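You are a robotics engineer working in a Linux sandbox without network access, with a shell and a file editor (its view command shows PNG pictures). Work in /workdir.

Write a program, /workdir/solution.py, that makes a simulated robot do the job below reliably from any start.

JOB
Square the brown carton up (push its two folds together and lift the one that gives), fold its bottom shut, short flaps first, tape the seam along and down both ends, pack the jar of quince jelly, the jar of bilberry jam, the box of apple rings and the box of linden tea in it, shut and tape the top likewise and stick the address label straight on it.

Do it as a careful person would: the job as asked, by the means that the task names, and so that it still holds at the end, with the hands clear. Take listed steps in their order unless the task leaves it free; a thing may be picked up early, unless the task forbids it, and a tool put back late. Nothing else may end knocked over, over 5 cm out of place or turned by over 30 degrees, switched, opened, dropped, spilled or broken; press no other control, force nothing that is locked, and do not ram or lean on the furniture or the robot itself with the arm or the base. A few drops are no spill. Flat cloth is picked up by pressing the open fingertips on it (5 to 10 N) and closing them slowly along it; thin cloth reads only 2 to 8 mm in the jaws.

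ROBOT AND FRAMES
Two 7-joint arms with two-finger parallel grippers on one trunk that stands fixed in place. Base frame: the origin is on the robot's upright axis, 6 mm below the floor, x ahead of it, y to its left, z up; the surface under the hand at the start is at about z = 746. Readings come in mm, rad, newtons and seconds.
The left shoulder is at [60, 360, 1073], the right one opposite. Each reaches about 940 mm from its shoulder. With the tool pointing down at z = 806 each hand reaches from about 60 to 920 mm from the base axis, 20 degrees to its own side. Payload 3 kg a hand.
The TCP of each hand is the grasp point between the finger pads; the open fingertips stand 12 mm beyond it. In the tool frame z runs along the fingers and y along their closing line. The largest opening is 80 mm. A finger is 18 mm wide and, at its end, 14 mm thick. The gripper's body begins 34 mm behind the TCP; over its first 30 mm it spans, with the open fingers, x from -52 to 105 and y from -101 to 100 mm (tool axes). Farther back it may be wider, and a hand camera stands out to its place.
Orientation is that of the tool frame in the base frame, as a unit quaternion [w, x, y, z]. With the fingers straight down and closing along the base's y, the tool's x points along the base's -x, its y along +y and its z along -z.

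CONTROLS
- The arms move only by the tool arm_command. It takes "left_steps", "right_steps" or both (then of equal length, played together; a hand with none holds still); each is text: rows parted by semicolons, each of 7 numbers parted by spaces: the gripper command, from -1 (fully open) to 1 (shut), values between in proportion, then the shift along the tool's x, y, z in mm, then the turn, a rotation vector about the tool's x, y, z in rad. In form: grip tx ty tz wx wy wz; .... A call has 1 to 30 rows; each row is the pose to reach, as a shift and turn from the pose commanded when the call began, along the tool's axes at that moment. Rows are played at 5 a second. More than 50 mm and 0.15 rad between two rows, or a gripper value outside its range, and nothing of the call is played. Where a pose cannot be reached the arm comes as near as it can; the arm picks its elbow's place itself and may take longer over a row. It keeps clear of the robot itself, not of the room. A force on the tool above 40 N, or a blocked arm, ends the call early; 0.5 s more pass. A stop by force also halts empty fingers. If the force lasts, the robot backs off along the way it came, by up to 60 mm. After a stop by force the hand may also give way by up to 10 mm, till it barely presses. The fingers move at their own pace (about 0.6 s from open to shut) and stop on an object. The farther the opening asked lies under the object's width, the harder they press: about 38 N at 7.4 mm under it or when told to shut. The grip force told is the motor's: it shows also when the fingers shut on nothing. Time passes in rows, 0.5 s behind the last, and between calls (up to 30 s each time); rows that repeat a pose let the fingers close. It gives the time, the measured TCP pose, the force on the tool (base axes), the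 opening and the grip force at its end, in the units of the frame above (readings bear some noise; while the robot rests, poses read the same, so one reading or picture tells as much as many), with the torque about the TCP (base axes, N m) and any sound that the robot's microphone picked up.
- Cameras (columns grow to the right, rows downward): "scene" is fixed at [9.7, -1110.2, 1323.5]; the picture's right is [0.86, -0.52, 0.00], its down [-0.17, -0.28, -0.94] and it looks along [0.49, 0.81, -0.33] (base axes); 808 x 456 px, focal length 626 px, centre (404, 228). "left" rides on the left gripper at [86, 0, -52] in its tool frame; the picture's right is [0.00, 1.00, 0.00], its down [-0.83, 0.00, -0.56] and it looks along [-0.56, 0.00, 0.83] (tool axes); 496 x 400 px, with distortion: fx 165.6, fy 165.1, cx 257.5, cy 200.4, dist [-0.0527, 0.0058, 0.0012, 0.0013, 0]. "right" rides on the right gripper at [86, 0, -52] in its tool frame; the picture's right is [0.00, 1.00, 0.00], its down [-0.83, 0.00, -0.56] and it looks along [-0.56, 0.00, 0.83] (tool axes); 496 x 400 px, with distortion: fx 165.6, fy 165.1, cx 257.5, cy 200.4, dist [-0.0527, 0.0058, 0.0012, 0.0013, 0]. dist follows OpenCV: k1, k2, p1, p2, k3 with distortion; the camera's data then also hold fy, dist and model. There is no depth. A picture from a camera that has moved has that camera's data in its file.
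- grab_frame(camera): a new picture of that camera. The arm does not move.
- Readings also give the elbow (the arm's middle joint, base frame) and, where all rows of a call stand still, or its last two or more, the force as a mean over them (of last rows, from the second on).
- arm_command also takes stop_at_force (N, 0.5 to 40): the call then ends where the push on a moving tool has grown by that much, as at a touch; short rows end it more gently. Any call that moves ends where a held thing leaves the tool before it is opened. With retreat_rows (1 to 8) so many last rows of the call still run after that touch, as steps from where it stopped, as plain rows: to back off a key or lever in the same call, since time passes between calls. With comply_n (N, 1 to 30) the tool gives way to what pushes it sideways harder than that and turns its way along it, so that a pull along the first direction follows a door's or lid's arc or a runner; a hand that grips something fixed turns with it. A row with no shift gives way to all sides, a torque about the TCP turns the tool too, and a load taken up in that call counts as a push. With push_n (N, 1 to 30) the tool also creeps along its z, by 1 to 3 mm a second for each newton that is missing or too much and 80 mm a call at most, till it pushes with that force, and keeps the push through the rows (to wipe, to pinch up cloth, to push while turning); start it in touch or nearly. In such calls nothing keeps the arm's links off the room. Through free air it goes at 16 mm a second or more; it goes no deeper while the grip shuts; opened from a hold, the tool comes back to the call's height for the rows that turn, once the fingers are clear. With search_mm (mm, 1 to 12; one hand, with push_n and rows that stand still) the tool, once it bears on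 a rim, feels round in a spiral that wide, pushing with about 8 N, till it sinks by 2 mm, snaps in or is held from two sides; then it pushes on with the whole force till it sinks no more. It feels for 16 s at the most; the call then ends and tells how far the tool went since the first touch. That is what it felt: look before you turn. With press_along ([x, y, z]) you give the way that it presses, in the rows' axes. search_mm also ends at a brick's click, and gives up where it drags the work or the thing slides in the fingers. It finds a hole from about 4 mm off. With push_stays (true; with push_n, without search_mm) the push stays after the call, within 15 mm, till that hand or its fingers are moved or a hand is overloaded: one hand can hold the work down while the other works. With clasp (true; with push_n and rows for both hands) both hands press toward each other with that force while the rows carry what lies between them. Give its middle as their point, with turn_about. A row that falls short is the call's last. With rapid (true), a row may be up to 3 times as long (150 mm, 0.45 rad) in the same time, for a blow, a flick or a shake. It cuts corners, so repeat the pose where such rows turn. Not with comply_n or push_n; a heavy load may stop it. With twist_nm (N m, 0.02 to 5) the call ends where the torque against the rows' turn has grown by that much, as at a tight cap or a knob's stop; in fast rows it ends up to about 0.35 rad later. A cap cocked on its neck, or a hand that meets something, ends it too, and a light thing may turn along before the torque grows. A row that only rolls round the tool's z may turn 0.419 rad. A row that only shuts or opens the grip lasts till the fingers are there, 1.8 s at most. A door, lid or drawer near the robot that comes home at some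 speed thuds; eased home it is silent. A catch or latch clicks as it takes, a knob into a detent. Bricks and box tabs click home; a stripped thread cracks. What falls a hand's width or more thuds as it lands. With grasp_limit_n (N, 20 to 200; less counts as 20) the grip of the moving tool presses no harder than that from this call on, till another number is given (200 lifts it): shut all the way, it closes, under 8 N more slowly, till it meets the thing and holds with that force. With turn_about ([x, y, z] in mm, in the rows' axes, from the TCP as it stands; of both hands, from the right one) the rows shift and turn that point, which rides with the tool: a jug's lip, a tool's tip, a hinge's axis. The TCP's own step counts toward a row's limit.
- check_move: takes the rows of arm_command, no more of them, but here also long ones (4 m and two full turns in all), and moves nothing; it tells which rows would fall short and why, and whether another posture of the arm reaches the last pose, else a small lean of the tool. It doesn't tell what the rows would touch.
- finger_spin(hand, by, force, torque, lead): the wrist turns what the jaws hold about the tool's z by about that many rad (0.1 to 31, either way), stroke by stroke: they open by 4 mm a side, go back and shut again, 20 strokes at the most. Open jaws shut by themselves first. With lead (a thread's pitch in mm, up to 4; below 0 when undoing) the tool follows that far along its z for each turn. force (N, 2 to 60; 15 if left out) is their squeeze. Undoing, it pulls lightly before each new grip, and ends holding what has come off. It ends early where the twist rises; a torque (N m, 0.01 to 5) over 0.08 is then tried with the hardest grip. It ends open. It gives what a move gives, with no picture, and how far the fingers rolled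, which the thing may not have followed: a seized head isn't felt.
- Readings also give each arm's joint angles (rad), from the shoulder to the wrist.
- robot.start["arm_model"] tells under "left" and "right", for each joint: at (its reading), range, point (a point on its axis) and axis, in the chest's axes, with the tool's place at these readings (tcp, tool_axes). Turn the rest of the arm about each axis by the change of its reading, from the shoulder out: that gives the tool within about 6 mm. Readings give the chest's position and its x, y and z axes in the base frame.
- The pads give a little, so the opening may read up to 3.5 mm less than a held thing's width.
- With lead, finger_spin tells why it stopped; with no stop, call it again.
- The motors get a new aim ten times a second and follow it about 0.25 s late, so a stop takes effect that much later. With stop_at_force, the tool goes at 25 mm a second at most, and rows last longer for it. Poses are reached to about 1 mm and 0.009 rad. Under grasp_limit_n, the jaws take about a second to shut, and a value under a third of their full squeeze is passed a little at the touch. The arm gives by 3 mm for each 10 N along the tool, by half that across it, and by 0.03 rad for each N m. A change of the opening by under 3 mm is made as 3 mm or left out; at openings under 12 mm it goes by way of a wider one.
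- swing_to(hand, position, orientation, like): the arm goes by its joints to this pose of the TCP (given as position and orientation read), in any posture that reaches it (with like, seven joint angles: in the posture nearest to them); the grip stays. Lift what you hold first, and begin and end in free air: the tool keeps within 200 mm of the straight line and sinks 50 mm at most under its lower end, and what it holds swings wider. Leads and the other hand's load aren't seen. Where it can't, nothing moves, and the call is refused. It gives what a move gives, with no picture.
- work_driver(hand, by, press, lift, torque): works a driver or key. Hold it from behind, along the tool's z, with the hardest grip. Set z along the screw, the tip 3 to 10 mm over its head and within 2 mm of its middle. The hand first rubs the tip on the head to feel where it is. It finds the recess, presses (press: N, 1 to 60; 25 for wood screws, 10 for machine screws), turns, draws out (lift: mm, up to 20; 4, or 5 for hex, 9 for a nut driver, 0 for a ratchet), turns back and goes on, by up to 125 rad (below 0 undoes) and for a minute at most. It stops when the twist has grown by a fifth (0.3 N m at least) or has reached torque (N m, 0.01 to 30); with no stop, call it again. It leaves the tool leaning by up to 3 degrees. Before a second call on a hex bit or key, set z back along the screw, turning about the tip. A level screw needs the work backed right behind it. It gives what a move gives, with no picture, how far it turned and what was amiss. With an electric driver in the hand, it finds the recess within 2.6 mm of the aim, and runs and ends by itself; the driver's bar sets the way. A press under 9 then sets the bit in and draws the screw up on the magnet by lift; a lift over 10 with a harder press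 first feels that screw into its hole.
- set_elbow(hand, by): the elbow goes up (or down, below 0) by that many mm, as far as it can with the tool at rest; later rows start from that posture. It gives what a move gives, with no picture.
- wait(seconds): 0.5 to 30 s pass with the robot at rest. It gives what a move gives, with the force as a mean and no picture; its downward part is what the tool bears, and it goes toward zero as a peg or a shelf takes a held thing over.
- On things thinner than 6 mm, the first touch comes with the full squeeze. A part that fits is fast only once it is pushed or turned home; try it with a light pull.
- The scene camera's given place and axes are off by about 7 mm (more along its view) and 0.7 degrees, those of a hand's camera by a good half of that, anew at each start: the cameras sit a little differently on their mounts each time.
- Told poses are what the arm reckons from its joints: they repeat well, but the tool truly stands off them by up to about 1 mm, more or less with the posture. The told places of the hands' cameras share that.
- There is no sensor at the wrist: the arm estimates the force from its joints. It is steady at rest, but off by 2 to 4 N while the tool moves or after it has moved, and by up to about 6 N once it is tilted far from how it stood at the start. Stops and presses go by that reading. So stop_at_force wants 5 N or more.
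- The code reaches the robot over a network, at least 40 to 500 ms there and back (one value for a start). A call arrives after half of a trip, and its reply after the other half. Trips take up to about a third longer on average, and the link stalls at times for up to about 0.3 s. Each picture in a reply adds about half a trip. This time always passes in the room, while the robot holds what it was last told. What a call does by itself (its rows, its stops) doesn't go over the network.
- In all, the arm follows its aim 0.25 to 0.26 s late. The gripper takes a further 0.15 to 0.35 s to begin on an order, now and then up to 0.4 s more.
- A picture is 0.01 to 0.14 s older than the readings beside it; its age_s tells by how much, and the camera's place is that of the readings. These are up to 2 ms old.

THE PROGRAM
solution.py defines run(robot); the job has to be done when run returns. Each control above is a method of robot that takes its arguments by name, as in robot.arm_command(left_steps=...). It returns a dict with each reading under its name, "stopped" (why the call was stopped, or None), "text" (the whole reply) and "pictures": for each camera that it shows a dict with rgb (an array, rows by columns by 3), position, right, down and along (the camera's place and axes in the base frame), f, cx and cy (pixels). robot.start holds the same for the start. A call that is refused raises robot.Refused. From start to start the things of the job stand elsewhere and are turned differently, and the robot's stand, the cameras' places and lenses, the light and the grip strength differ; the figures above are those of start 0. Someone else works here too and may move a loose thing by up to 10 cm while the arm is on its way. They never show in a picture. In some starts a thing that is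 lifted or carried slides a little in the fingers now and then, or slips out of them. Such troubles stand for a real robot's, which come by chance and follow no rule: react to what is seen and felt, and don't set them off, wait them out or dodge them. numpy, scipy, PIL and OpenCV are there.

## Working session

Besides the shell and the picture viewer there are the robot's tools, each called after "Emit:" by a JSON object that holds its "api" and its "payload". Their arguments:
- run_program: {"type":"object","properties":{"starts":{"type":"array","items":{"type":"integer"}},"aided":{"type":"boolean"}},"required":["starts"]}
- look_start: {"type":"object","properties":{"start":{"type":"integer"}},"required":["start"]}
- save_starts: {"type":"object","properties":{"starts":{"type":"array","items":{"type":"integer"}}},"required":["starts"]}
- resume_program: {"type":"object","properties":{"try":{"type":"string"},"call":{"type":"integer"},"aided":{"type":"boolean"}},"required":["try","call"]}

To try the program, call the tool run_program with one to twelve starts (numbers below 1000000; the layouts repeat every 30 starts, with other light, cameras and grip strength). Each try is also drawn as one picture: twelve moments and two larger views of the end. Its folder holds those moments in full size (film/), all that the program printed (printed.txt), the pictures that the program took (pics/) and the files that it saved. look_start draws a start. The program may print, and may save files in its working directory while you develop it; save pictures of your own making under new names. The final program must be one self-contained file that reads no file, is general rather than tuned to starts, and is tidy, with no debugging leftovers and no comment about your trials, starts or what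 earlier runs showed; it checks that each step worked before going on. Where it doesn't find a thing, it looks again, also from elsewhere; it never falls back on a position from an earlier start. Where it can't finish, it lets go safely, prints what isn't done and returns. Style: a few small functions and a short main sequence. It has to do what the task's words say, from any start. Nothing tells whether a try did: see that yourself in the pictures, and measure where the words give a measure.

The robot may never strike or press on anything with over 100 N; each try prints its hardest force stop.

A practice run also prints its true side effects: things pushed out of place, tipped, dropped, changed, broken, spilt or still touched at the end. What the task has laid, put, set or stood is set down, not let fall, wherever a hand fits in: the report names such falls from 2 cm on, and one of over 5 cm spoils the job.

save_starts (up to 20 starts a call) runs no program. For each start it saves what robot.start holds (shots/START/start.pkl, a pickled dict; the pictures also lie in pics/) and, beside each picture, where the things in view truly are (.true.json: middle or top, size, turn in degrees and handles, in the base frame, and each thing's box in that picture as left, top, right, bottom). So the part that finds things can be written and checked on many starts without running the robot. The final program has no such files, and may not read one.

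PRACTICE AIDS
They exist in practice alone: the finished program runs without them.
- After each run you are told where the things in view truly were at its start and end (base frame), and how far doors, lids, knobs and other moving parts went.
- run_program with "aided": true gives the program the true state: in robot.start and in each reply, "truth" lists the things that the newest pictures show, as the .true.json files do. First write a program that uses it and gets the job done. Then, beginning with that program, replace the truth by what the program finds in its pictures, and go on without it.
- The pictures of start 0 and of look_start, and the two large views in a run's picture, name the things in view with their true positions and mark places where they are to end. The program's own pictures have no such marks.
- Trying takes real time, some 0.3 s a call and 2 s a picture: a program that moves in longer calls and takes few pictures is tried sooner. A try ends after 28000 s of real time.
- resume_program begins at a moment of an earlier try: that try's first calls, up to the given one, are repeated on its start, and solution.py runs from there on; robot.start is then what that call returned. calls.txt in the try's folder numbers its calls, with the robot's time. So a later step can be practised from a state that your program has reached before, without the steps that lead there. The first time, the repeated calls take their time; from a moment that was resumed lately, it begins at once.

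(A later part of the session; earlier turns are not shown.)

```bash
cd /workdir && cat src/d_arms.py src/e_bench.py src/f_poses.py
```

```text
# ------------------------------------------------------------------ the arms

DOWN = turn(Y, 180)
HOME_JOINTS = [0.1, 0, 0, 2.3, 0, 1.0, 0.1]


class Failed(Exception):
    """A step did not work."""


class Slipped(Failed):
    """What was held has left the fingers."""


def aim(hand, lean=0, twist=0, pitch=0):
    """Fingers down, then: pitch lifts the camera, twist swings it outward, lean lays the wrist outward."""
    return turn(X, -SIDE[hand] * lean) @ turn(Z, -SIDE[hand] * twist) @ turn(Y, pitch) @ DOWN


def tips(point, orientation, x=0, y=0):
    """The tool pose that puts a spot of the fingertips' plane on a point."""
    return shift(*point) @ orientation @ shift(-x, -y, -12)


def both(pose_of, *args, frame=np.eye(4)):
    return {hand: frame @ pose_of(hand, *args) for hand in SIDE}


def moved(change, poses):
    return {hand: change @ pose for hand, pose in poses.items()}


def twist_of(hand, pose):
    """A pose's twist, within the turn that the wrist can make."""
    _, _, z, w = Rotation.from_matrix((pose @ DOWN)[:3, :3]).as_quat()
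    return wrap(-SIDE[hand] * 2 * np.degrees(np.arctan2(z, w)) - 45) + 45


def strain(hand, pose):
    """Zero where a hand that points down is at ease; it grows toward the ends of the reach and of the wrist."""
    x, y = pose[0, 3] - 60, SIDE[hand] * pose[1, 3] - 360
    wrist = twist_of(hand, pose) + np.degrees(np.arctan2(y, x)) - 45
    return max(0, abs(wrist) - 135) + max(0, abs(np.hypot(x, y) - 530) - 200)


def eased(hand, pose):
    """A hand that points down close to its shoulder is tilted about the TCP, so that the elbow need not fold fully."""
    for _ in range(3 if pose[2, 2] < -.8 else 0):
        x, y, z = apply(pose, (0, 0, -207)) - (60, SIDE[hand] * 360, 1073)
        cramped = max(0, 228 - np.hypot(np.hypot(x, y) - 88, z))
        pose = pose @ turn(np.array([-y, x, 0]) / np.hypot(x, y) @ pose[:3, :3], cramped / 3.6)
    return pose


class Arms:
    """Moves both hands through poses in the base frame."""

    def __init__(self, robot):
        self.robot, self.reply, self.heard = robot, robot.start, ''
        self.aimed = both(self.pose)
        self.opening = dict.fromkeys(SIDE, 80)

    def pose(self, hand):
        pose = shift(*self.reply[hand + '_position'])
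        pose[:3, :3] = Rotation.from_quat(np.roll(self.reply[hand + '_orientation'], -1)).as_matrix()
        return pose

    def gap(self, hand):
        return self.reply[hand + '_finger_gap']

    def call(self, control, **arguments):
        try:
            self.reply = getattr(self.robot, control)(**arguments)
        except self.robot.Refused as refusal:
            raise Failed(str(refusal))
        text, stopped = self.reply['text'], self.reply['stopped']
        self.heard += ' '.join(line for line in text.splitlines() if 'heard' in line)
        if stopped or 'out of reach' in text and control != 'set_elbow':
            self.aimed = both(self.pose)
            raise (Slipped if 'left the tool' in str(stopped) else Failed)(stopped or 'a pose was out of reach')

    def row(self, hand, pose):
        numbers = [1 - self.opening[hand] / 40, *np.concatenate(step(self.aimed[hand], pose))]
        return ' '.join(f'{number:.5f}' for number in numbers)

    def move(self, *waypoints, speed=220, spin=40, **options):
        """Go through waypoints, each a dict of poses by hand, at speed (mm/s) and spin (deg/s) at the most."""
        rows = [{hand: self.aimed[hand] for waypoint in waypoints for hand in waypoint}]
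        for waypoint in waypoints:
            start, end = rows[-1], {**rows[-1], **waypoint}
            steps = [step(start[hand], end[hand]) for hand in start]
            count = int(5 * max(max(norm(way) / speed, np.degrees(norm(angle)) / spin) for way, angle in steps)) + 1
            rows += [{hand: eased(hand, between(start[hand], end[hand], (i + 1) / count)) for hand in start}
                     for i in range(count)]
        rows.append(rows[-1])
        for first in range(1, len(rows), 30):
            batch = rows[first:first + 30]
            steps = {hand + '_steps': '; '.join(self.row(hand, row[hand]) for row in batch) for hand in batch[0]}
            self.call('arm_command', **steps, **options)
            self.aimed.update(batch[-1])

    def lead(self, hand, *poses, **options):
        self.move(*({hand: pose} for pose in poses), **options)

    def grip(self, hands, gap, limit=200):
        self.opening.update(dict.fromkeys(hands, gap))
        self.move(*[{hand: self.aimed[hand] for hand in hands}] * 3, grasp_limit_n=limit)

    def swing(self, hand, pose):
        orientation = np.roll(Rotation.from_matrix(pose[:3, :3]).as_quat(), 1)
        self.call('swing_to', hand=hand, position=pose[:3, 3].tolist(), orientation=orientation.tolist(),
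                  like=HOME_JOINTS)
        self.aimed[hand] = pose

    def travel(self, goals, height):
        """Rise to a height, cross over with the wrists turning the way that they can, and come down to the goals."""
        def high(poses):
            return {hand: above(poses[hand], max(0, height - poses[hand][2, 3])) for hand in goals}
        start, end, middle = high(self.aimed), high(goals), {}
        for hand in goals:
            middle[hand] = between(start[hand], end[hand], .5)
            twists = twist_of(hand, start[hand]), twist_of(hand, end[hand])
            if np.ptp(twists) > 140:
                middle[hand] = shift(*middle[hand][:3, 3]) @ aim(hand, twist=np.mean(twists))
        self.move(start, middle, end, goals)

    def bear(self, hands, direction, depth, point=(0, 0, 12), slack=12):
        """Creep along a direction till each hand is held back by depth: a light, springy press."""
        gone = 0
        while gone < depth + slack:
            missing = {hand: depth - apply(self.aimed[hand] - self.pose(hand), point) @ direction for hand in hands}
            if max(map(abs, missing.values())) < .8:
                return {hand: self.aimed[hand] for hand in hands}
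            self.move({hand: shift(*direction * missing[hand]) @ self.aimed[hand] for hand in hands}, speed=15)
            gone += max(map(abs, missing.values()))
        raise Failed('there was nothing to press on')


# ------------------------------------------------------------------ the table and what stands on it

# Places of the left hand's camera (x, y, z), with the hand's twist and pitch; the right hand mirrors them.
SURVEY = [(500, 190, 1150, 0, -9), (420, 200, 1150, 0, -48), (500, 450, 1150, 0, -19),
          (560, 420, 1150, 90, -24), (640, 330, 1150, 170, -19), (600, 230, 1150, 90, 0)]


class Bench:
    """What is known of the table and the things on it."""

    def __init__(self, robot):
        self.arms = Arms(robot)
        self.mounts = dict.fromkeys(SIDE, np.eye(4))
        self.shapes = {**SHAPES, 'carton': FLAT}
        self.at, self.hand_for, self.spots = {}, {}, {}
        self.top = self.table = self.gun_rest = None

    def look(self, hands=SIDE):
        return [View(hand, self.arms.robot.grab_frame(camera=hand)['pictures'][hand], self.arms.gap(hand),
                     self.mounts[hand]) for hand in hands]

    def look_around(self):
        views = []
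        for x, y, z, twist, pitch in SURVEY:
            self.arms.move({hand: shift(x, side * y, z) @ aim(hand, 0, twist, pitch) @ shift(*-CAMERA[:3, 3])
                            for hand, side in SIDE.items()})
            views += self.look()
        return views

    def travel(self, goals, height=330):
        self.arms.travel(goals, self.top + height)

    def home(self, hands=SIDE, out=290):
        """Take the hands up and aside, into an easy posture."""
        height = max(330, size_of(self, 'carton')[2] + 170)
        goals = {hand: shift(470, SIDE[hand] * out, self.top + height) @ DOWN for hand in hands}
        self.travel(goals, height)
        for hand in hands:
            self.arms.swing(hand, goals[hand])

    def inset(self, points):
        """How far points lie inside the table's edge."""
        return -self.table.distance(points * (1, 1, 0))

    def room(self, points, names):
        """The distance of each point from the nearest of the named things."""
        return np.min([part.distance(apply(inv(self.at[name]), points))
                       for name in names for part in self.shapes[name]], 0)

    def search(self, name, views, near=None, free_height=False):
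        """Find a thing near a pose, or anywhere on the table. Gives its pose and how well it fits."""
        centre, reach = ((650, 0), (520, 820)) if near is None else (near[:2, 3], (360, 360))
        rough = LEAFLET_FOOT if name == 'leaflet' else self.shapes[name]
        pose, _ = scan(rough, views, (*centre, self.top), reach, lambda points: self.inset(points) > 0)
        facing = 0 if near is None else yaw_of(near)
        if name not in ('tape gun', 'feeder'):
            pose = level(*pose[:3, 3], facing + wrap(yaw_of(pose) - facing, 180))
        return fit(self.shapes[name], views, pose, free_height)

    def forms(self, name):
        """The shapes that a thing may have now."""
        return next((forms for forms in FORMS if self.shapes[name] in forms), [self.shapes[name]])

    def in_place(self, name, views, pose=None, within=15):
        """Whether the views show a thing about where it was; if so, its pose and form are brought up to date."""
        expected = self.at[name] if pose is None else pose
        pose, quality, form = max(((*fit(form, views, expected), form) for form in self.forms(name)),
                                  key=lambda found: found[1])
        if quality < .38 or apart(pose, expected, 0) > within:
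            return False
        self.at[name], self.shapes[name] = pose, form
        return True

    def locate(self, name):
        """Find a thing with the hands out of the way, looking from more places if need be."""
        views = []
        for look in (self.look, self.look_around):
            self.home()
            views += look()
            if (self.in_place(name, views, within=25)
                    or self.in_place(name, views, self.search(name, views, self.at[name])[0], 25)):
                return self.at[name]
        raise Failed(f'the {name} is not to be seen')

    def approach(self, name, hover, height=330):
        """Bring hands to hover(), a dict of poses, and follow the thing if it has been moved meanwhile."""
        for _ in range(3):
            self.travel(hover(), height)
            if self.in_place(name, self.look()):
                return self.at[name]
            self.locate(name)
        raise Failed(f'the {name} is not where it seems to be')


def find_table(bench, views):
    """The table's rough height is where the views agree on its colour."""
    plane = grid(range(100, 1300, 8), range(-900, 900, 8), (0,)).reshape(150, -1, 3)
    shares = {z: share(views, ('table',), plane + Z * z) for z in range(690, 800, 6)}
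    bench.top = min(shares, key=lambda z: np.sum(shares[z] * (1 - shares[z])))
    patches = cv2.connectedComponents(np.uint8(shares[bench.top] > .7))[1]
    large = (np.bincount(patches.ravel()) > 800)[patches] & (patches > 0)
    corners = cv2.boxPoints(cv2.minAreaRect(plane[large][:, :2].astype(np.float32)))
    bench.table = Part((), np.array([(x, y, z) for x, y in corners for z in (-1e3, 1e3)]))


def slots_on_left(flat, views):
    """Whether the dark slots between the flaps lie left of the flat carton's middle."""
    def brightness(side):
        lines = grid([*range(-120, -60, 5), *range(65, 125, 5)], side * np.arange(22, 46), (12,)).reshape(24, 24, 3)
        pixels = [view.project(apply(flat, lines)) for view in views]
        across = sum(sample(view.smooth[..., 0], spots).mean(0) for view, spots in zip(views, pixels)
                     if sample(view.free, spots).min() > .99)
        return np.min(across) / (np.max(across) + 1)
    return brightness(1) < brightness(-1)


def survey(bench):
    """Calibrate the hands' cameras, and find the table and everything on it."""
    bench.mounts = dict.fromkeys(SIDE, np.eye(4))
    views = bench.look() + bench.look_around()
    bench.mounts = calibrate(views)
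    for view in views:
        view.pose = view.pose @ bench.mounts[view.hand]
    find_table(bench, views)
    rough = {name: bench.search(name, views, free_height=True)[0] for name in bench.shapes}
    bench.top = np.median([rough[name][2, 3] for name in (*GOODS, 'feeder', 'tape gun')]) - .5
    for name, pose in rough.items():
        bench.at[name], quality = fit(bench.shapes[name], views, above(pose, bench.top - pose[2, 3]))
        if quality < .35:
            raise Failed(f'the {name} is not to be seen')
    if not slots_on_left(bench.at['carton'], views):
        bench.at['carton'] = bench.at['carton'] @ turn(Z, 180)
    for pair in (BOXES, JARS):
        bench.hand_for.update(zip(sorted(pair, key=lambda name: -bench.at[name][1, 3]), SIDE))


# ------------------------------------------------------------------ hand poses at the carton
# The carton's frame stands on the table under its middle, with y along its length.

FLAT_TO_TUBE = shift(y=HALF_WIDTH)
GUN_GRIP = shift(-46, -17, 31) @ DOWN
ROLLER = apply(inv(GUN_GRIP), (142.5, -51.5, 29))


def fold_push(hand, angle, depth=0):
    """The fingertips' edge in the notch of a fold, with the short walls at an angle. The left fold stays down."""
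    if hand == 'left':
        lean = np.interp(angle, (20, 50, 92), (12, 15, 38))
        height = 18 * sin(lean) + np.interp(lean, (12, 26, 38), (0, 2.5, 8.5))
        return tips((0, HALF_LENGTH + CARD * sin(angle) - depth * cos(angle), height), aim(hand, lean, 90), -9)
    radius = 2 * HALF_WIDTH - depth
    return tips((0, -HALF_LENGTH - radius * cos(angle), CARD + radius * sin(angle)), aim(hand, 6, 90), -9)


def fold_side(hand):
    """The same fingertips on the table, just outside the flat carton's fold."""
    return shift(0, SIDE[hand] * 12, -8 * (hand == 'right')) @ fold_push(hand, 2)


def flap_tuck(angle):
    """The left fingertips on the lying carton's left bottom flap."""
    point = -46.5 - 55 * cos(angle) - CARD * sin(angle), HALF_LENGTH - 55 * sin(angle) + CARD * cos(angle), 103
    return tips(point, turn(Z, angle / 2) @ aim('left', 80, -90))


def clasp(hand, height, roll, off=0):
    """Open fingertips on an end wall, rolled about the carton's length, with the wrist raised."""
    tilt = 14 * cos(roll)
    point = 0, SIDE[hand] * (HALF_LENGTH + off + 7 * abs(sin(tilt))), 0
    return shift(z=height) @ turn(Y, roll) @ tips(point, aim(hand, 90 - tilt, -90))


def on_flap(hinge, angle, radius):
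    """Distance from the carton's middle and height over the hinge of a spot on a flap's outer face."""
    return hinge - radius * sin(angle) + CARD * cos(angle), radius * cos(angle) + CARD * sin(angle)


def edge_press(end, angle, depth):
    """The shut left fingers on the free edge of a short flap."""
    along, height = on_flap(HALF_LENGTH - 2 * cos(angle), angle, FLAP - 2 * sin(angle))
    return tips((5, end * along, height - CARD - depth), aim('left', pitch=22), -9)


def short_press(hand, angle):
    """The open left hand from above, or the right one from the side, on its short flap."""
    if hand == 'left':
        along, height = on_flap(HALF_LENGTH, angle, 78)
        return tips((5, along, height - CARD), aim(hand, pitch=22), -9, 42)
    along, height = on_flap(HALF_LENGTH - 5, min(angle + 5, 88), 30)
    return tips((-87, -along, height - CARD), aim(hand, 80, -90), -9)


def long_pinch(hand, angle, off=0):
    """A hand from the side round the end of a long flap: the right has the near one, the left the far one."""
    pose = shift(-HALF_WIDTH) @ turn(Y, angle) @ shift(-2, -110 - off, 72) @ aim('right', 80, -90)
    return turn(Z, 90 + 90 * SIDE[hand]) @ pose


def long_press(hand, angle, rise=0):
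    """Shut fingers from above on the same long flap."""
    across, height = on_flap(HALF_WIDTH, angle, 68)
    return turn(Z, 90 + 90 * SIDE[hand]) @ tips((-across, -85, height + rise), aim('right', 15, 90), 9, -12)


def gun_at(along, height, pitch):
    """The right hand with the gun's roller over the seam (along x), the gun's nose pitched down."""
    return shift(along, 0, height) @ turn(Y, pitch) @ turn(X, 90) @ DOWN @ shift(*-ROLLER)
```

```bash
cd /workdir && cat src/g_plan.py src/h_carton.py
```

```text
# ------------------------------------------------------------------ where to work


def filled(corners, spacing):
    """Points that fill the box round some corners."""
    return grid(*(np.linspace(low, high, int((high - low) / spacing) + 2)
                  for low, high in zip(corners.min(0), corners.max(0))))


def hand_cloud(poses, gap=80, spacing=35):
    points = np.vstack([filled(part, spacing) for part in hand_parts(gap)])
    return np.vstack([apply(pose, points) for pose in poses])


def thinned(*clouds):
    points = np.vstack(clouds)
    return points[np.unique((points / 30).round(), axis=0, return_index=True)[1]]


def spaces():
    """The space that each part of the work takes up, as points in the carton's frame."""
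    squaring = [*both(fold_side).values(), fold_push('left', 92), flap_tuck(80), *both(clasp, 105, -45, 25).values()]
    folding = [pose for poses in (both(clasp, 104, -180, 25), both(clasp, 86, 0, 25),
                                  both(long_pinch, 70, frame=shift(z=WALL))) for pose in poses.values()]
    taping = [shift(z=109) @ gun_at(*place) for place in ((150, -50, 100), (-127, -55, 12), (-160, -55, 60))]
    gun = apply(inv(GUN_GRIP), np.vstack([part.corners for part in SHAPES['tape gun']]))
    standing = np.vstack([disc(0, 0, radius, 10, 100) for radius in (50, 100, 152)])
    return {'squaring': thinned(apply(inv(FLAT_TO_TUBE), filled(FLAT[0].corners, 30)), hand_cloud(squaring)),
            'folding': thinned(standing, hand_cloud(folding)),
            'taping': thinned(standing, *(apply(pose, gun) for pose in taping), hand_cloud(taping))}


def choose_spot(bench, space, xs, ys, yaws, ideal):
    """The pose near the ideal one that keeps a space clear of what stays put, with the carton well on the table."""
    def cost(place):
        spot = level(*place[:2], bench.top, place[2])
        room = bench.room(apply(spot, space), FIXED).min()
        tight = max(0, 25 - room) + 3 * max(0, 8 - room) + 2 * max(0, 115 - bench.inset(spot[:3, 3]))
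        return tight + norm((place - ideal) * (1, 1, 6)) / 12
    x, y, yaw = min(grid(xs, ys, yaws), key=cost)
    return level(x, y, bench.top, yaw)


def slide_path(bench, start, goal):
    """Poses that take the flat carton to a goal, by the way that keeps it farthest from what stays put."""
    sheet = filled(FLAT[0].corners, 30)[::2]
    spin = wrap(yaw_of(goal) - yaw_of(start))

    def path(x, y, part):
        via = shift(x, y) @ start @ turn(Z, part * spin)
        return [between(a, b, t) for a, b in ((start, via), (via, goal)) for t in np.linspace(1 / 6, 1, 6)]

    def cost(poses):
        room = bench.room(np.array([apply(pose, sheet) for pose in poses]), FIXED).min(1)
        middles = np.array([start, *poses])[:, :3, 3]
        return (np.sum(np.maximum(0, 20 - room) ** 2) + np.sum(np.maximum(0, 100 - bench.inset(middles)) ** 2)
                + norm(np.diff(middles, axis=0), axis=1).sum())
    return min((path(*via) for via in grid(range(-120, 81, 40), range(-120, 121, 40), (0, .5))), key=cost)


def plan(bench):
    """Choose where to square, fold and tape the carton. Gives the points that have to be clear for that."""
    space = spaces()
    ranges = {'squaring': (range(440, 631, 15), range(-50, 141, 15), range(-24, 25, 6), (530, 50, 0)),
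              'folding': (range(440, 601, 10), range(-90, 61, 10), (0,), (510, 0, 0)),
              'taping': (range(440, 551, 10), range(40, 101, 10), (2,), (510, 70, 2))}
    bench.spots = {work: choose_spot(bench, space[work], *ranges[work]) for work in space}
    start = bench.at['carton']
    path = [start] + slide_path(bench, start, bench.spots['squaring'] @ inv(FLAT_TO_TUBE))
    return np.vstack([apply(bench.spots[work], space[work]) for work in space]
                     + [thinned(*(apply(pose, filled(FLAT[0].corners, 30)) for pose in path))])


# ------------------------------------------------------------------ carrying the goods


def size_of(bench, name):
    return np.ptp(np.vstack([part.corners for part in bench.shapes[name]]), axis=0)


def grip_cost(bench, name, hand, pose):
    """Zero for a grip that is easy to reach and leaves room to every other thing."""
    points = hand_cloud([pose, above(pose, 60)], size_of(bench, name)[1] + 16, 20)
    room = bench.room(points, set(bench.at) - {name}).min()
    return strain(hand, pose) + max(0, 15 - room) + 5 * max(0, 4 - room)


def choose_grip(bench, name, hand):
    """The best grip from above: on a jar's lid or across a box."""
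    yaws = range(0, 360, 180 if name in BOXES else 15)
    grips = [bench.at[name] @ level(0, 0, size_of(bench, name)[2] - 5, yaw) @ DOWN for yaw in yaws]
    return min(grips, key=lambda grip: grip_cost(bench, name, hand, grip) + abs(twist_of(hand, grip) - 20) / 90)


def take(bench, name, hand, choose, width, limit):
    """Grip a thing at the pose that choose() gives. Gives the thing's pose in the hand."""
    arms = bench.arms
    for _ in range(3):
        arms.opening[hand] = 80
        bench.approach(name, lambda: {hand: above(choose(), 75)})
        grip = choose()
        arms.opening[hand] = min(80, width + 20)
        if apart(above(grip, 75), arms.aimed[hand]) > 40:
            bench.travel({hand: above(grip, 75)}, 200)
        arms.lead(hand, above(grip, 40), grip, speed=90)
        arms.grip([hand], 0, limit)
        if abs(arms.gap(hand) - width) < 5:
            return inv(grip) @ bench.at[name]
        arms.grip([hand], min(80, width + 30))
        bench.locate(name)
    raise Failed(f'the {name} could not be gripped')


def carry(bench, name, deliver):
    """Pick up one of the goods and let deliver(hand, held) put it down; fetch it again if it slips."""
    hand = bench.hand_for[name]
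    for _ in range(4):
        width = size_of(bench, name)[1] if name in BOXES else 44
        held = take(bench, name, hand, lambda: choose_grip(bench, name, hand), width, 20)
        try:
            return deliver(hand, held)
        except Slipped:
            fallen = bench.arms.pose(hand) @ held
            bench.at[name] = level(*fallen[:2, 3], bench.top, yaw_of(fallen))
            bench.arms.opening[hand] = 80
            bench.locate(name)
    raise Failed(f'the {name} keeps slipping')


def parking_grip(bench, name, hand, held, busy):
    """The hand's pose that sets a held thing down near by, on the table and out of the way."""
    start = bench.at[name]
    places = grid(range(280, 960, 20), SIDE[hand] * np.arange(0, 700, 20), (bench.top,))
    others = bench.room(places + Z * 10, set(bench.at) - {name, 'carton'})
    cost = (4 * np.maximum(0, 80 - KDTree(busy).query(places + Z * 45)[0]) + np.maximum(0, 85 - others)
            + 4 * np.maximum(0, 40 - bench.inset(places)) + norm(places - start[:3, 3], axis=1) / 30)
    options = [(cost[i] + abs(spin) / 40, level(*places[i], yaw_of(start) + spin) @ inv(held))
               for i in np.argsort(cost)[:60] for spin in range(-90, 91, 30)]
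    return min(options, key=lambda option: option[0] + 2 * grip_cost(bench, name, hand, option[1]))[1]


def park(bench, name, busy):
    def deliver(hand, held):
        goal = parking_grip(bench, name, hand, held, busy)
        bench.travel({hand: above(goal, 15)}, 330)
        bench.arms.lead(hand, goal, speed=25)
        bench.arms.grip([hand], bench.arms.gap(hand) + 20)
        bench.arms.lead(hand, above(goal, 75))
        bench.at[name] = goal @ held
        if not bench.in_place(name, bench.look([hand])):
            bench.locate(name)
    carry(bench, name, deliver)


def make_room(bench):
    """Set aside the goods that stand where the work is to be done."""
    busy = plan(bench)
    for name in sorted(GOODS, key=lambda name: -size_of(bench, name)[2]):
        if bench.room(busy, [name]).min() < 18:
            bench.home()
            park(bench, name, busy)


# ------------------------------------------------------------------ erecting and shutting the carton


def slide_flat(bench):
    """Slide the flat carton to its spot under the fingertips of both hands."""
    arms, goal = bench.arms, bench.spots['squaring'] @ inv(FLAT_TO_TUBE)
    for _ in range(5):
        start = bench.locate('carton')
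        if apart(start, goal, 200) < 16:
            return
        path = [pose @ inv(start) for pose in slide_path(bench, start, goal) if abs(yaw_of(inv(start) @ pose)) < 110]
        frame = level(*start[:3, 3], -yaw_of(path[-1]) / 2)
        press = both(lambda hand: tips((0, SIDE[hand] * 110, 11), aim(hand, 12, 90), 9), frame=frame)
        arms.opening = dict.fromkeys(SIDE, 0)
        bench.travel(moved(shift(z=150), press))
        if bench.in_place('carton', bench.look()):
            arms.move(moved(shift(z=12), press))
            arms.move(press, speed=20)
            press = arms.bear(SIDE, -Z, 3)
            arms.move(*(moved(change, press) for change in path), speed=90, spin=30)
        arms.move(moved(shift(z=30), arms.aimed))
        arms.opening = dict.fromkeys(SIDE, 80)
    raise Failed('the flat carton does not slide to its place')


def square_up(bench):
    """Push the folds together, lift the right one till the walls are square, and tuck a flap in to keep them so."""
    arms = bench.arms
    slide_flat(bench)
    arms.opening = dict.fromkeys(SIDE, 50)
    tube = bench.approach('carton', lambda: both(fold_side, frame=above(bench.at['carton'], 130) @ FLAT_TO_TUBE))
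    tube = tube @ FLAT_TO_TUBE
    arms.move(both(fold_side, frame=above(tube, 12)))
    arms.move(both(fold_side, frame=above(tube, -2)), speed=20)
    arms.bear(SIDE, -Z, 2.5)
    felt = {hand: above(tube, (arms.pose(hand) - tube @ fold_side(hand))[2, 3]) for hand in SIDE}

    def push(angle, depth):
        return {hand: felt[hand] @ fold_push(hand, angle, depth) for hand in SIDE}
    arms.move(push(2, -10), push(2, -3), push(2, 6), push(8, 6), speed=15)
    arms.move(*(push(angle, np.interp(angle, (15, 45, 92), (6, 3, 4))) for angle in range(12, 93, 4)), speed=45)
    arms.bear(['right'], -Z, 4.5, slack=3)
    arms.lead('left', tube @ shift(y=15, z=3) @ fold_push('left', 92), speed=30)
    arms.opening['left'] = 0
    arms.lead('left', tube @ shift(y=30, z=130) @ fold_push('left', 92), tube @ tips((-50, 190, 220), aim('left', 70)),
              tube @ shift(y=25, z=30) @ flap_tuck(-10))
    arms.call('set_elbow', hand='left', by=300); report(arms); log(arms.reply['right_force'], arms.reply['left_position'])
    tuck = [tube @ flap_tuck(angle) for angle in range(-10, 81, 15)]
    arms.lead('left', *tuck, speed=50)
    arms.lead('left', *tuck[::-1], tube @ shift(y=40) @ flap_tuck(-10), speed=50)
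    arms.lead('right', tube @ shift(y=-40, z=40) @ fold_push('right', 92), speed=30)
    arms.opening = dict.fromkeys(SIDE, 80)
    bench.shapes['carton'], bench.at['carton'] = TUBE[1], tube


def roll_over(bench, start, end, spot):
    """Clasp the carton by its end walls, roll it from one (height, roll) to another, and set it down on a spot."""
    arms = bench.arms
    arms.opening = dict.fromkeys(SIDE, 80)
    bench.locate('carton')
    carton = look_over(bench)
    bench.travel(both(clasp, *start, 25, frame=carton), 300)
    arms.move(both(clasp, *start, frame=carton), speed=25)
    arms.move(*(both(clasp, 180, start[1] + t * (end[1] - start[1]), frame=between(carton, spot, t))
                for t in np.linspace(0, 1, 13)), both(clasp, end[0] + 12, end[1], frame=spot), speed=100)
    arms.move(both(clasp, *end, frame=spot), both(clasp, *end, 25, frame=spot), speed=25)
    arms.move(both(clasp, 200, end[1], 40, frame=spot), both(clasp, 330, end[1], 80, frame=spot))
    bench.at['carton'] = bench.spots['folding']


def look_over(bench):
    """Bring the hands over the carton from both sides, and give its pose."""
    height = size_of(bench, 'carton')[2] + 150
    return bench.approach('carton', lambda: both(lambda hand: shift(0, SIDE[hand] * 200, height) @ aim(hand, 0, 45),
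                                                 frame=shift(*bench.at['carton'][:3, 3])))


def stand_up(bench):
    roll_over(bench, (105, -45), (137, 45), bench.spots['folding'] @ shift(16))
    bench.shapes['carton'] = ON_FLAPS[1]


def turn_over(bench):
    slide_shut(bench, BOTTOM_RIM, bench.spots['folding'])
    roll_over(bench, (105, -180), (85, 0), bench.spots['folding'])
    bench.shapes['carton'] = OPEN


def crease(arms, rim, end):
    """Fold a short flap down by its edge, so that it stays half shut."""
    arms.lead('left', rim @ edge_press(end, 0, -50), rim @ edge_press(end, 0, -8))
    arms.lead('left', rim @ edge_press(end, 0, 3), speed=20)
    arms.lead('left', *(rim @ edge_press(end, a, 3 - min(a, 40) / 30) for a in range(10, 91, 10)),
              rim @ edge_press(end, 90, 8), speed=40)
    arms.lead('left', *(rim @ edge_press(end, a, 0) for a in (90, 75, 60, 45, 35)), rim @ edge_press(end, 35, -50),
              speed=80)


def fold_shut(bench, height, ends):
    """Fold the short flaps, then the long ones, and slide the carton under both hands to the taping spot."""
    arms = bench.arms
    bench.locate('carton')
    for end in ends:
        rim = above(look_over(bench), height)
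        arms.opening['left'] = 0
        bench.home(['right'], 450)
        crease(arms, rim, end)
        arms.opening['left'] = 80
        bench.locate('carton')
    rim = above(bench.at['carton'], height)
    bench.travel({'left': rim @ short_press('left', 30), 'right': rim @ shift(y=-50, z=25) @ short_press('right', 30)})
    arms.lead('right', above(rim @ short_press('right', 30), 25))
    arms.move(*(both(short_press, angle, frame=rim) for angle in (30, 45, 60, 75, 92)), speed=40)
    arms.lead('right', rim @ long_pinch('right', 0), speed=80)
    arms.grip(['right'], 0)
    arms.lead('right', *(rim @ long_pinch('right', angle) for angle in (10, 22, 34, 45)), spin=20)
    arms.lead('left', *(rim @ tips(point, aim('left', pitch=22), -9) for point in ((12, 0, 30), (20, 0, 120))), speed=80)
    arms.lead('right', *(rim @ long_pinch('right', angle) for angle in (55, 64, 72)), spin=20)
    arms.opening['left'] = 50
    arms.lead('left', shift(y=100, z=30) @ arms.aimed['left'], above(rim @ long_pinch('left', 0, 120), 60),
              rim @ long_pinch('left', 0, 60), rim @ long_pinch('left', 0))
    arms.grip(['left'], 0)
    arms.lead('left', *(rim @ long_pinch('left', angle) for angle in range(8, 69, 12)), spin=20)
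    arms.move(both(long_pinch, 55, frame=rim), both(long_pinch, 36, frame=rim), spin=30)
    arms.grip(SIDE, 30)
    arms.move(both(long_pinch, 36, 60, frame=rim))
    arms.opening = dict.fromkeys(SIDE, 80)


def slide_shut(bench, height, goal):
    """Press the long flaps down with both hands and slide the carton to a goal, unless it is there."""
    arms = bench.arms

    def over(part):
        carton = bench.at['carton']
        return both(long_press, 15, 30, frame=level(*carton[:2, 3], bench.top + height, part * yaw_of(carton)))
    for _ in range(4):
        if apart(bench.locate('carton'), goal, 200) < 25:
            return
        arms.opening = dict.fromkeys(SIDE, 0)
        bench.travel(over(.25), height + 160)
        arms.move(over(.5), over(.75), over(1))
        if bench.in_place('carton', bench.look()):
            start, end = above(bench.at['carton'], height), above(goal, height)
            arms.move(*(both(long_press, angle, frame=start) for angle in (15, 30, 45, 55)), speed=50)
            arms.move(*(both(long_press, angle, frame=start) for angle in (70, 80, 92)), speed=25)
            press = arms.bear(SIDE, -Z, 4.5)
            arms.move(*(moved(between(start, end, t) @ inv(start), press) for t in np.linspace(.1, 1, 10)),
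                      speed=100, spin=30)
            bench.at['carton'] = goal
            arms.move(*(both(long_press, angle, frame=end) for angle in (90, 70, 50, 30)), speed=80)
        arms.move(over(1), over(.75), over(.5), over(.25))
        arms.opening = dict.fromkeys(SIDE, 80)
    raise Failed('the carton does not slide to its place')


def fold_bottom(bench):
    fold_shut(bench, BOTTOM_RIM, [-1])
    bench.shapes['carton'] = BOTTOM_UP


def fold_top(bench):
    fold_shut(bench, TOP_RIM, [-1, 1])
    bench.shapes['carton'] = TOP_UP
```

```bash
cd /workdir && cat src/i_tape.py src/j_pack.py src/z_main.py dev/wrap.py b.sh x.sh lg.sh ed.py
```

```text
# ------------------------------------------------------------------ taping

# The roller's way: along the seam, over the top face, and the gun's pitch.
TO_FAR_END = [(165, 80, 100), (150, -50, 100)]
ONTO_SEAM = [(129, 3, 97), (126, 6, 95), (120, 6, 90), (70, 5, 90)]
ALONG_SEAM = [(40, 5, 90), (0, 5, 80), (-50, 5, 60), (-110, 5, 45)]
DOWN_NEAR_END = [(-120, 6, 40), (-128, 5, 30), (-134, -2, 20), (-135, -11, 12), (-130, -12, 12), (-130, -55, 12)]
CUT = [(-132, -55, 25), (-132, -55, 45), (-136, -55, 55), (-140, -55, 65)]
AWAY = [(-160, -55, 65), (-170, 40, 65), (50, 80, 65)]


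def gun_hold(bench):
    """Look at how the gun lies in the fingers. Gives what that changes in the hand's poses."""
    hand = bench.arms.pose('right')
    pose, quality = fit(SHAPES['tape gun'], bench.look(['right']), hand @ inv(GUN_GRIP), True)
    log('gun', quality, step(pose @ GUN_GRIP, hand)[0], np.degrees(step(pose @ GUN_GRIP, hand)[1]), apply(inv(hand), bench.arms.robot.truth['blue tape gun']['centre']))
    return np.eye(4)


def take_gun(bench):
    take(bench, 'tape gun', 'right', lambda: bench.at['tape gun'] @ GUN_GRIP, 22, 200)
    bench.gun_rest = bench.arms.aimed['right']
    gun_hold(bench)
    bench.arms.lead('right', above(bench.gun_rest, 320), speed=150)


def put_gun_back(bench):
    arms, rest = bench.arms, bench.gun_rest
    arms.lead('right', above(rest, 320), above(rest, 40))
    arms.lead('right', rest @ gun_hold(bench), speed=30)
    arms.grip(['right'], 50)
    bench.gun_rest = None
    arms.lead('right', above(rest, 120))
    arms.opening['right'] = 80


def tape(bench, height):
    """The left hand holds the flaps down while the right one runs the gun up the far end, along and down the near."""
    arms = bench.arms
    slide_shut(bench, height, bench.spots['taping'] @ turn(Z, 90))
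    top = above(look_over(bench), height + CARD) @ turn(Z, -90)
    bench.home()
    take_gun(bench)
    hold = gun_hold(bench)

    def run_gun(way, **pace):
        arms.lead('right', *(top @ gun_at(*place) @ hold for place in way), **pace)
    bench.travel({'left': top @ tips((-70, 0, 80), DOWN)})
    bench.in_place('carton', bench.look(['left']))
    arms.lead('left', top @ tips((-70, 0, 30), DOWN), speed=80)
    arms.lead('left', top @ tips((-70, 0, -5), DOWN), speed=25)
    arms.lead('right', top @ shift(y=-170) @ gun_at(130, 100, 85))
    run_gun(TO_FAR_END)
    gun_hold(bench)
    arms.heard, along = '', 134
    while 'rip' not in arms.heard:
        along -= 2
        if along < 118:
            raise Failed('the tape does not catch')
        run_gun([(along, -50, 100)], speed=15)
        log('catch', along, apply(inv(top) @ arms.pose('right'), ROLLER), arms.reply['right_torque'], arms.reply['right_finger_force'])
    run_gun([(along, -3, 100), *ONTO_SEAM], speed=20)
    beside = top @ tips((0, 62, -9), aim('left', 40, 90), 9)
    arms.lead('left', above(arms.aimed['left'], 40), shift(0, 150, 60) @ arms.aimed['left'], above(beside, 30))
    arms.lead('left', beside, speed=25)
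    run_gun(ALONG_SEAM, speed=30)
    gun_hold(bench)
    run_gun(DOWN_NEAR_END, speed=25, spin=20)
    run_gun(CUT, speed=30, spin=15)
    run_gun(AWAY[:1], speed=25)
    log('heard', arms.heard)
    arms.lead('left', shift(0, 40, 40) @ beside, shift(0, 200, 120) @ beside, speed=120)
    run_gun(AWAY[1:])
    put_gun_back(bench)
    bench.locate('carton')


def tape_bottom(bench):
    tape(bench, BOTTOM_RIM)


def tape_top(bench):
    tape(bench, TOP_RIM)


# ------------------------------------------------------------------ packing


def stow(bench, name, place):
    """Carry one of the goods into the open carton, where place(hand) gives the hand's pose but for its height."""
    arms = bench.arms

    def deliver(hand, held):
        def goal():
            pose = bench.at['carton'] @ place(hand)
            lowest = apply(pose @ held, bench.shapes[name][0].corners)[:, 2].min()
            return above(pose, bench.top + CARD - lowest)
        bench.approach('carton', lambda: {hand: above(goal(), 260)})
        arms.lead(hand, above(goal(), 190), above(goal(), 130), speed=90)
        arms.lead(hand, above(goal(), 4), stop_at_force=15)
        arms.lead(hand, goal(), speed=15)
        arms.grip([hand], arms.gap(hand) + 16)
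        arms.lead(hand, above(goal(), 30), speed=50)
        bench.at[name] = goal() @ held
    carry(bench, name, deliver)


def pack_box(bench, name):
    """Set a box down with its edge on the far short flap, and push it on to that end of the carton."""
    arms = bench.arms
    stow(bench, name, lambda hand: shift(26, -24 * SIDE[hand]) @ aim(hand, 13))
    hand = bench.hand_for[name]

    def reach(along, height, lean):
        return bench.at['carton'] @ shift(26, along * SIDE[hand], height) @ aim(hand, lean)
    clear = size_of(bench, name)[2] + 32
    arms.lead(hand, reach(17, clear, -6), speed=50, spin=20)
    arms.grip([hand], 0)
    arms.lead(hand, reach(17, 44, -6), reach(-13, 44, 0), speed=30)
    for gap in (15, 30, 45):
        arms.grip([hand], gap)
    arms.lead(hand, reach(0, 50, 0), reach(0, 220, 0), speed=90)


def pack_jar(bench, name, twist):
    """Stand a jar between the boxes."""
    stow(bench, name, lambda hand: turn(Z, twist) @ shift(31) @ aim(hand, pitch=-4))
    hand = bench.hand_for[name]
    bench.arms.lead(hand, above(bench.arms.aimed[hand], 140), speed=90)


def pack(bench):
    for name in BOXES[::-1]:
        bench.locate('carton')
        pack_box(bench, name)
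    for name, twist in zip(JARS, (0, 180)):
        bench.locate('carton')
        pack_jar(bench, name, twist)
    bench.home()


# ------------------------------------------------------------------ the job

STEPS = [survey, make_room, square_up, stand_up, fold_bottom, tape_bottom, turn_over, pack, fold_top, tape_top]

# ---- development wrapper
import base64, builtins, json, pickle, sys, time, traceback, zlib
np.set_printoptions(precision=1, suppress=True, linewidth=250)
_L = open('log.txt', 'w')
def log(*a): builtins.print(*a, file=_L, flush=True)
NAMES = {'apple rings': ('box of apple rings', 90), 'linden tea': ('box of linden tea', 90), 'quince jelly': ('jar of quince jelly', 0), 'bilberry jam': ('jar of bilberry jam', 0), 'feeder': ('address label', 90), 'tape gun': ('blue tape gun', 0), 'leaflet': ('leaflet', 90)}
PIV = {'left bottom': (0, 120, 46.5), 'right bottom': (0, -120, 46.5), 'left top': (0, 120, -46.5), 'right top': (0, -120, -46.5),
       'front bottom': (85, 0, 50.5), 'back bottom': (-85, 0, 50.5), 'front top': (85, 0, -50.5), 'back top': (-85, 0, -50.5)}
def f1(v, n=0): return '(' + ','.join('%.*f' % (n, x) for x in v) + ')'
def fp(T): return f1([*T[:2, 3], yaw_of(T)], 1)
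def carton_truth(t):
    got = {n: t['brown carton ' + n + ' flap'] for n in PIV if 'brown carton ' + n + ' flap' in t}
    s = ' '.join('%s%s=%.0f' % (n[0], n.split()[1][0], g['now']) for n, g in got.items() if abs(g['now']) > 2)
    w = [t[n]['now'] if 'back' not in n else 180 - t[n]['now'] for n in t if n.endswith(' wall') and 'now' in t[n]]
    if w: s += ' w=%.0f' % w[0]
    if w and w[0] < 70:
        c = t.get('brown carton inside')
        if c and 'top' in c: s += ' flat' + fp(level(*c['top'], c['yaw'] + 90) @ shift(44.5, -85))
    else:
        for p, q in (('', ' back wall'), (' left wall', ' right wall')):
            p, q = t.get('brown carton' + p), t.get('brown carton' + q)
            if p and q: s += ' c' + f1(np.add(p['centre'], q['centre']) / 2, 1); break
        c = t.get('brown carton') or t.get('brown carton inside')
        if c and 'yaw' in c: s += ' yaw%.0f' % wrap(c['yaw'] + 90, 180)
    return s
def where():
    fs = [f for f in traceback.extract_stack()[:-2] if f.name not in ('call', 'move', 'lead', 'run', '<module>', '<listcomp>', 'spy', 'look') and f.filename == where.__code__.co_filename]
    return '>'.join(dict.fromkeys(f.name for f in fs[-3:])) + ':%d' % ([f.lineno for f in fs if f.name not in ('travel', 'home', 'bear', 'grip', 'swing', 'approach', 'locate')] or [0])[-1]
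class Spy:
    def __init__(s, robot, n):
        s.r, s.n, s.start, s.Refused, s.truth, s.fresh = robot, n, robot.start, robot.Refused, {}, {}
    def __getattr__(s, name):
        def spy(**k):
            s.n += 1
            r = getattr(s.r, name)(**k)
            if name == 'grab_frame':
                t = {t['name']: t for t in r.get('truth') or []}; s.truth.update(t); s.fresh.update(t)
                return r
            if 'left_position' not in r: return r
            s.fresh = {}; s.pending = (s.n, where(), [h for h in SIDE if h + '_steps' in k], r)
            return r
        return spy
def report(arms):
    n, w, hands, r = arms.robot.pending
    extra = [l for l in r['text'].split('\n') if l and not l.startswith(('left_', 'right_', 'chest', 'time_s', 'truth', 'stops so far', 'left joints allow', 'right joints allow', 'hardest press'))]
    if 'home' in w and not extra or 'look_around' in w and not extra: return
    log('[%d] %.0fs %s' % (n, r['time_s'], w), *('%s%s e%s F%s g%.0f' % (h[0].upper(), f1(r[h + '_position']), f1((arms.pose(h) - arms.aimed[h])[:3, 3]), f1(r[h + '_force']), r[h + '_finger_gap']) for h in hands), *('E%s' % f1(r[h + '_elbow']) for h in ['left'] if abs(r[h + '_elbow'][1]) > 470), ('## ' + ' | '.join(extra)[:330]) if extra else '')
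def patch():
    move, call, in_place, locate = Arms.move, Arms.call, Bench.in_place, Bench.locate
    def spy(self, *a, **k):
        move(self, *a, **k); report(self)
        if any(w in self.robot.pending[1] for w in WATCH) and 'home' not in self.robot.pending[1]:
            inside = any(w in self.robot.pending[1] for w in ('pack_', 'deliver'))
            self.robot.grab_frame(camera=self.robot.pending[2][0] if inside else 'scene'); log('      pic', self.robot.n, carton_truth(self.robot.fresh), *(n[:3] + f1([*t['centre'], t['yaw'], t['tilt']]) for n in GOODS for t in [self.robot.fresh.get(NAMES[n][0])] if inside and t and abs(t['centre'][1]) < 150))
    Arms.move = spy
    def spy(self, *a, **k):
        try: call(self, *a, **k)
        except Failed: report(self); log('   q', [self.reply[h + '_joint angles'] for h in SIDE]); raise
        if 'leant' in self.reply['text']: report(self)
    Arms.call = spy
    def seen(b, name):
        t = b.arms.robot.fresh
        if name == 'carton': return carton_truth(t)
        t = t.get(NAMES[name][0]) if name in NAMES else None
        return t and f1([*t['centre'], t['yaw'] + NAMES[name][1], t['tilt']])
    global fit
    fit0 = fit; Q = []
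    def fit(*a, **k):
        r = fit0(*a, **k); Q.append(r[1]); return r
    def spy(self, name, *a, **k):
        Q.clear(); r = in_place(self, name, *a, **k); log('   [%d] in_place' % self.arms.robot.n, name, r, f1(Q[-6:], 2).replace('0.', '.'), fp(self.at[name]), 'true', seen(self, name)); return r
    Bench.in_place = spy
def freeze(v):
    if isinstance(v, Part): return ('PART', v.colours, v.corners.tolist())
    if isinstance(v, np.ndarray): return ('ARR', v.tolist())
    if isinstance(v, dict): return {k: freeze(x) for k, x in v.items()}
    if isinstance(v, list):
        for n, g in [*globals().items(), *(('SHAPES[%r]' % k, x) for k, x in SHAPES.items()), *(('FORMS[%d][%d]' % (i, j), x) for i, f in enumerate(FORMS) for j, x in enumerate(f))]:
            if g is v: return ('NAME', n)
        return [freeze(x) for x in v]
    return v.item() if isinstance(v, np.generic) else v
def thaw(v):
    if isinstance(v, dict): return {k: thaw(x) for k, x in v.items()}
    if isinstance(v, list) and v:
        if v[0] == 'PART': return Part(tuple(v[1]), np.array(v[2]))
        if v[0] == 'ARR': return np.array(v[1])
        if v[0] == 'NAME': return eval(v[1])
        return [thaw(x) for x in v]
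    return v
def run(robot):
    STATE = min(STATES, key=lambda s: abs(s.get('t', 0) - robot.start['time_s']) + norm(np.array(s.get('p', (0, 0, 0))) - robot.start['left_position'])) if STATES and robot.start['time_s'] > 0 else None
    patch(); spy = Spy(robot, STATE['calls'] if STATE else 0); bench = Bench(spy)
    steps = [s if callable(s) else s[0] for s in STEPS]; names = [s.__name__ for s in steps]
    if STATE:
        vars(bench).update(thaw(STATE['bench'])); vars(bench.arms).update(thaw(STATE['arms']))
    try:
        for act in steps[names.index(STATE['step']) if STATE else 0: names.index(LAST) + 1 if LAST else None] + [None]:
            name = act.__name__ if act else (names + ['end'])[names.index(LAST or names[-1]) + 1]
            json.dump(dict(step=name, calls=spy.n, t=bench.arms.reply['time_s'], p=list(bench.arms.reply['left_position']), bench=freeze({k: v for k, v in vars(bench).items() if k != 'arms'}), arms=freeze(dict(aimed=bench.arms.aimed, opening=bench.arms.opening))), open('state_%s.json' % name, 'w'))
            log('=====', name, 'call', spy.n, 't', bench.arms.reply['time_s'])
            if act: attempt(bench, act) if 'attempt' in globals() else act(bench)
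            if name == 'survey':
                json.dump(spy.truth, open('truth.json', 'w'))
                log('top %.1f' % bench.top, [t['foot_top_z'][0] for n, t in spy.truth.items() if 'quince' in n], *(n + fp(p) for n, p in bench.at.items()))
            if name == 'make_room' and act: log(*(n + fp(p) + ' room %.0f' % bench.room(apply(p, spaces()[n]), FIXED).min() for n, p in bench.spots.items()))
    except Failed as e:
        log('FAILED', name, str(e)[:200]); print('FAILED', name)
    except Exception:
        log('CRASH', traceback.format_exc()[-900:]); print('CRASH', name)
    for c in ('scene', 'left', 'right'): spy.grab_frame(camera=c)
    log('END', carton_truth(spy.fresh))
#!/bin/bash
# [WATCH=a,b] ./b.sh [LAST|-] [RUNPREFIXES(comma) STEP [AS]]
cd /workdir
{ cat src/*.py; echo "WATCH = [w for w in '$WATCH'.split(',') if w]"; L=${1:--}; [ "$L" = - ] && echo "LAST = None" || echo "LAST = '$L'"
cat dev/wrap.py
python3 - "$2" "$3" "$4" <<'PY'
import sys, glob, json
S = []
for p in filter(None, sys.argv[1].split(',')):
    for f in sorted(glob.glob('runs/%s*/state_%s.json' % (p, sys.argv[2]))):
        s = json.load(open(f)); s['step'] = sys.argv[3] or s['step']; S.append(s); print('resume', f.split('/')[1], s['calls'], file=sys.stderr)
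print("STATES = json.loads('''%s''')" % json.dumps(S))
PY
} > solution.py
python3 -m py_compile solution.py
#!/bin/bash
# ./x.sh dev/xN.py RUNPREFIX STEP [CALL]: run function trial(bench) from a saved state (CALL: resume elsewhere, arms as measured)
cd /workdir; ./b.sh - $2 $3 trial; { cat $1; echo "STEPS = [trial]"; [ -n "$4" ] && echo "STATES[0]['arms'] = {}; STATES[0]['calls'] = $4"; } >> solution.py; python3 -m py_compile solution.py
#!/bin/bash
# ./lg.sh RUNPREFIX FROMSTEP [grep -v pattern]
for D in /workdir/runs/$1*; do echo "#### $(basename $D)"; sed -n "/^===== $2/,\$p" $D/log.txt | sed -z 's/ *\n      pic/ | p/g' | grep -vE "${3:-NOTHING}" | sed -E 's/^(\[[0-9]+\]) [0-9]+s ([a-z_]+>)*/\1 /; s/-0([,)])/0\1/g; s/ e\(-?[01],-?[01],-?[01]\) F\(-?[0-5],-?[0-5],-?[0-5]\)//g; s/lb=(89|90) rb=(88|89|90) //; s/fb=(88|89|90) bb=(88|89|90) /B /; s/lt=(89|90) rt=(88|89|90) /S /; s/ft=(88|89|90) bt=(88|89|90) /T /;s/in_place/see/' | tr -s ' ' | cut -c1-${W:-250}; done
import glob,re
def sub(a,b,files=None):
    hits=[f for f in (files or glob.glob('/workdir/src/*.py')+['/workdir/dev/wrap.py']) if a in open(f).read()]
    assert len(hits)==1 and open(hits[0]).read().count(a)==1,('not unique',hits,a[:70])
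    s=open(hits[0]).read(); open(hits[0],'w').write(s.replace(a,b))
def fn(name,new,indent=''):
    """replace (or delete) a whole def"""
    pat=re.compile(r'^%sdef %s\(.*?(?=^ {0,%d}\S|\Z)'%(indent,name,len(indent)),re.S|re.M)
    hits=[f for f in glob.glob('/workdir/src/*.py') if pat.search(open(f).read())]
    assert len(hits)==1,(name,hits)
    s=open(hits[0]).read(); m=pat.search(s); tail=m.group(0)[len(m.group(0).rstrip('\n')):]
    open(hits[0],'w').write(s[:m.start()]+(new.strip('\n')+tail if new.strip() else '')+s[m.end():])
def meth(name,new): fn(name,new,'    ')
```

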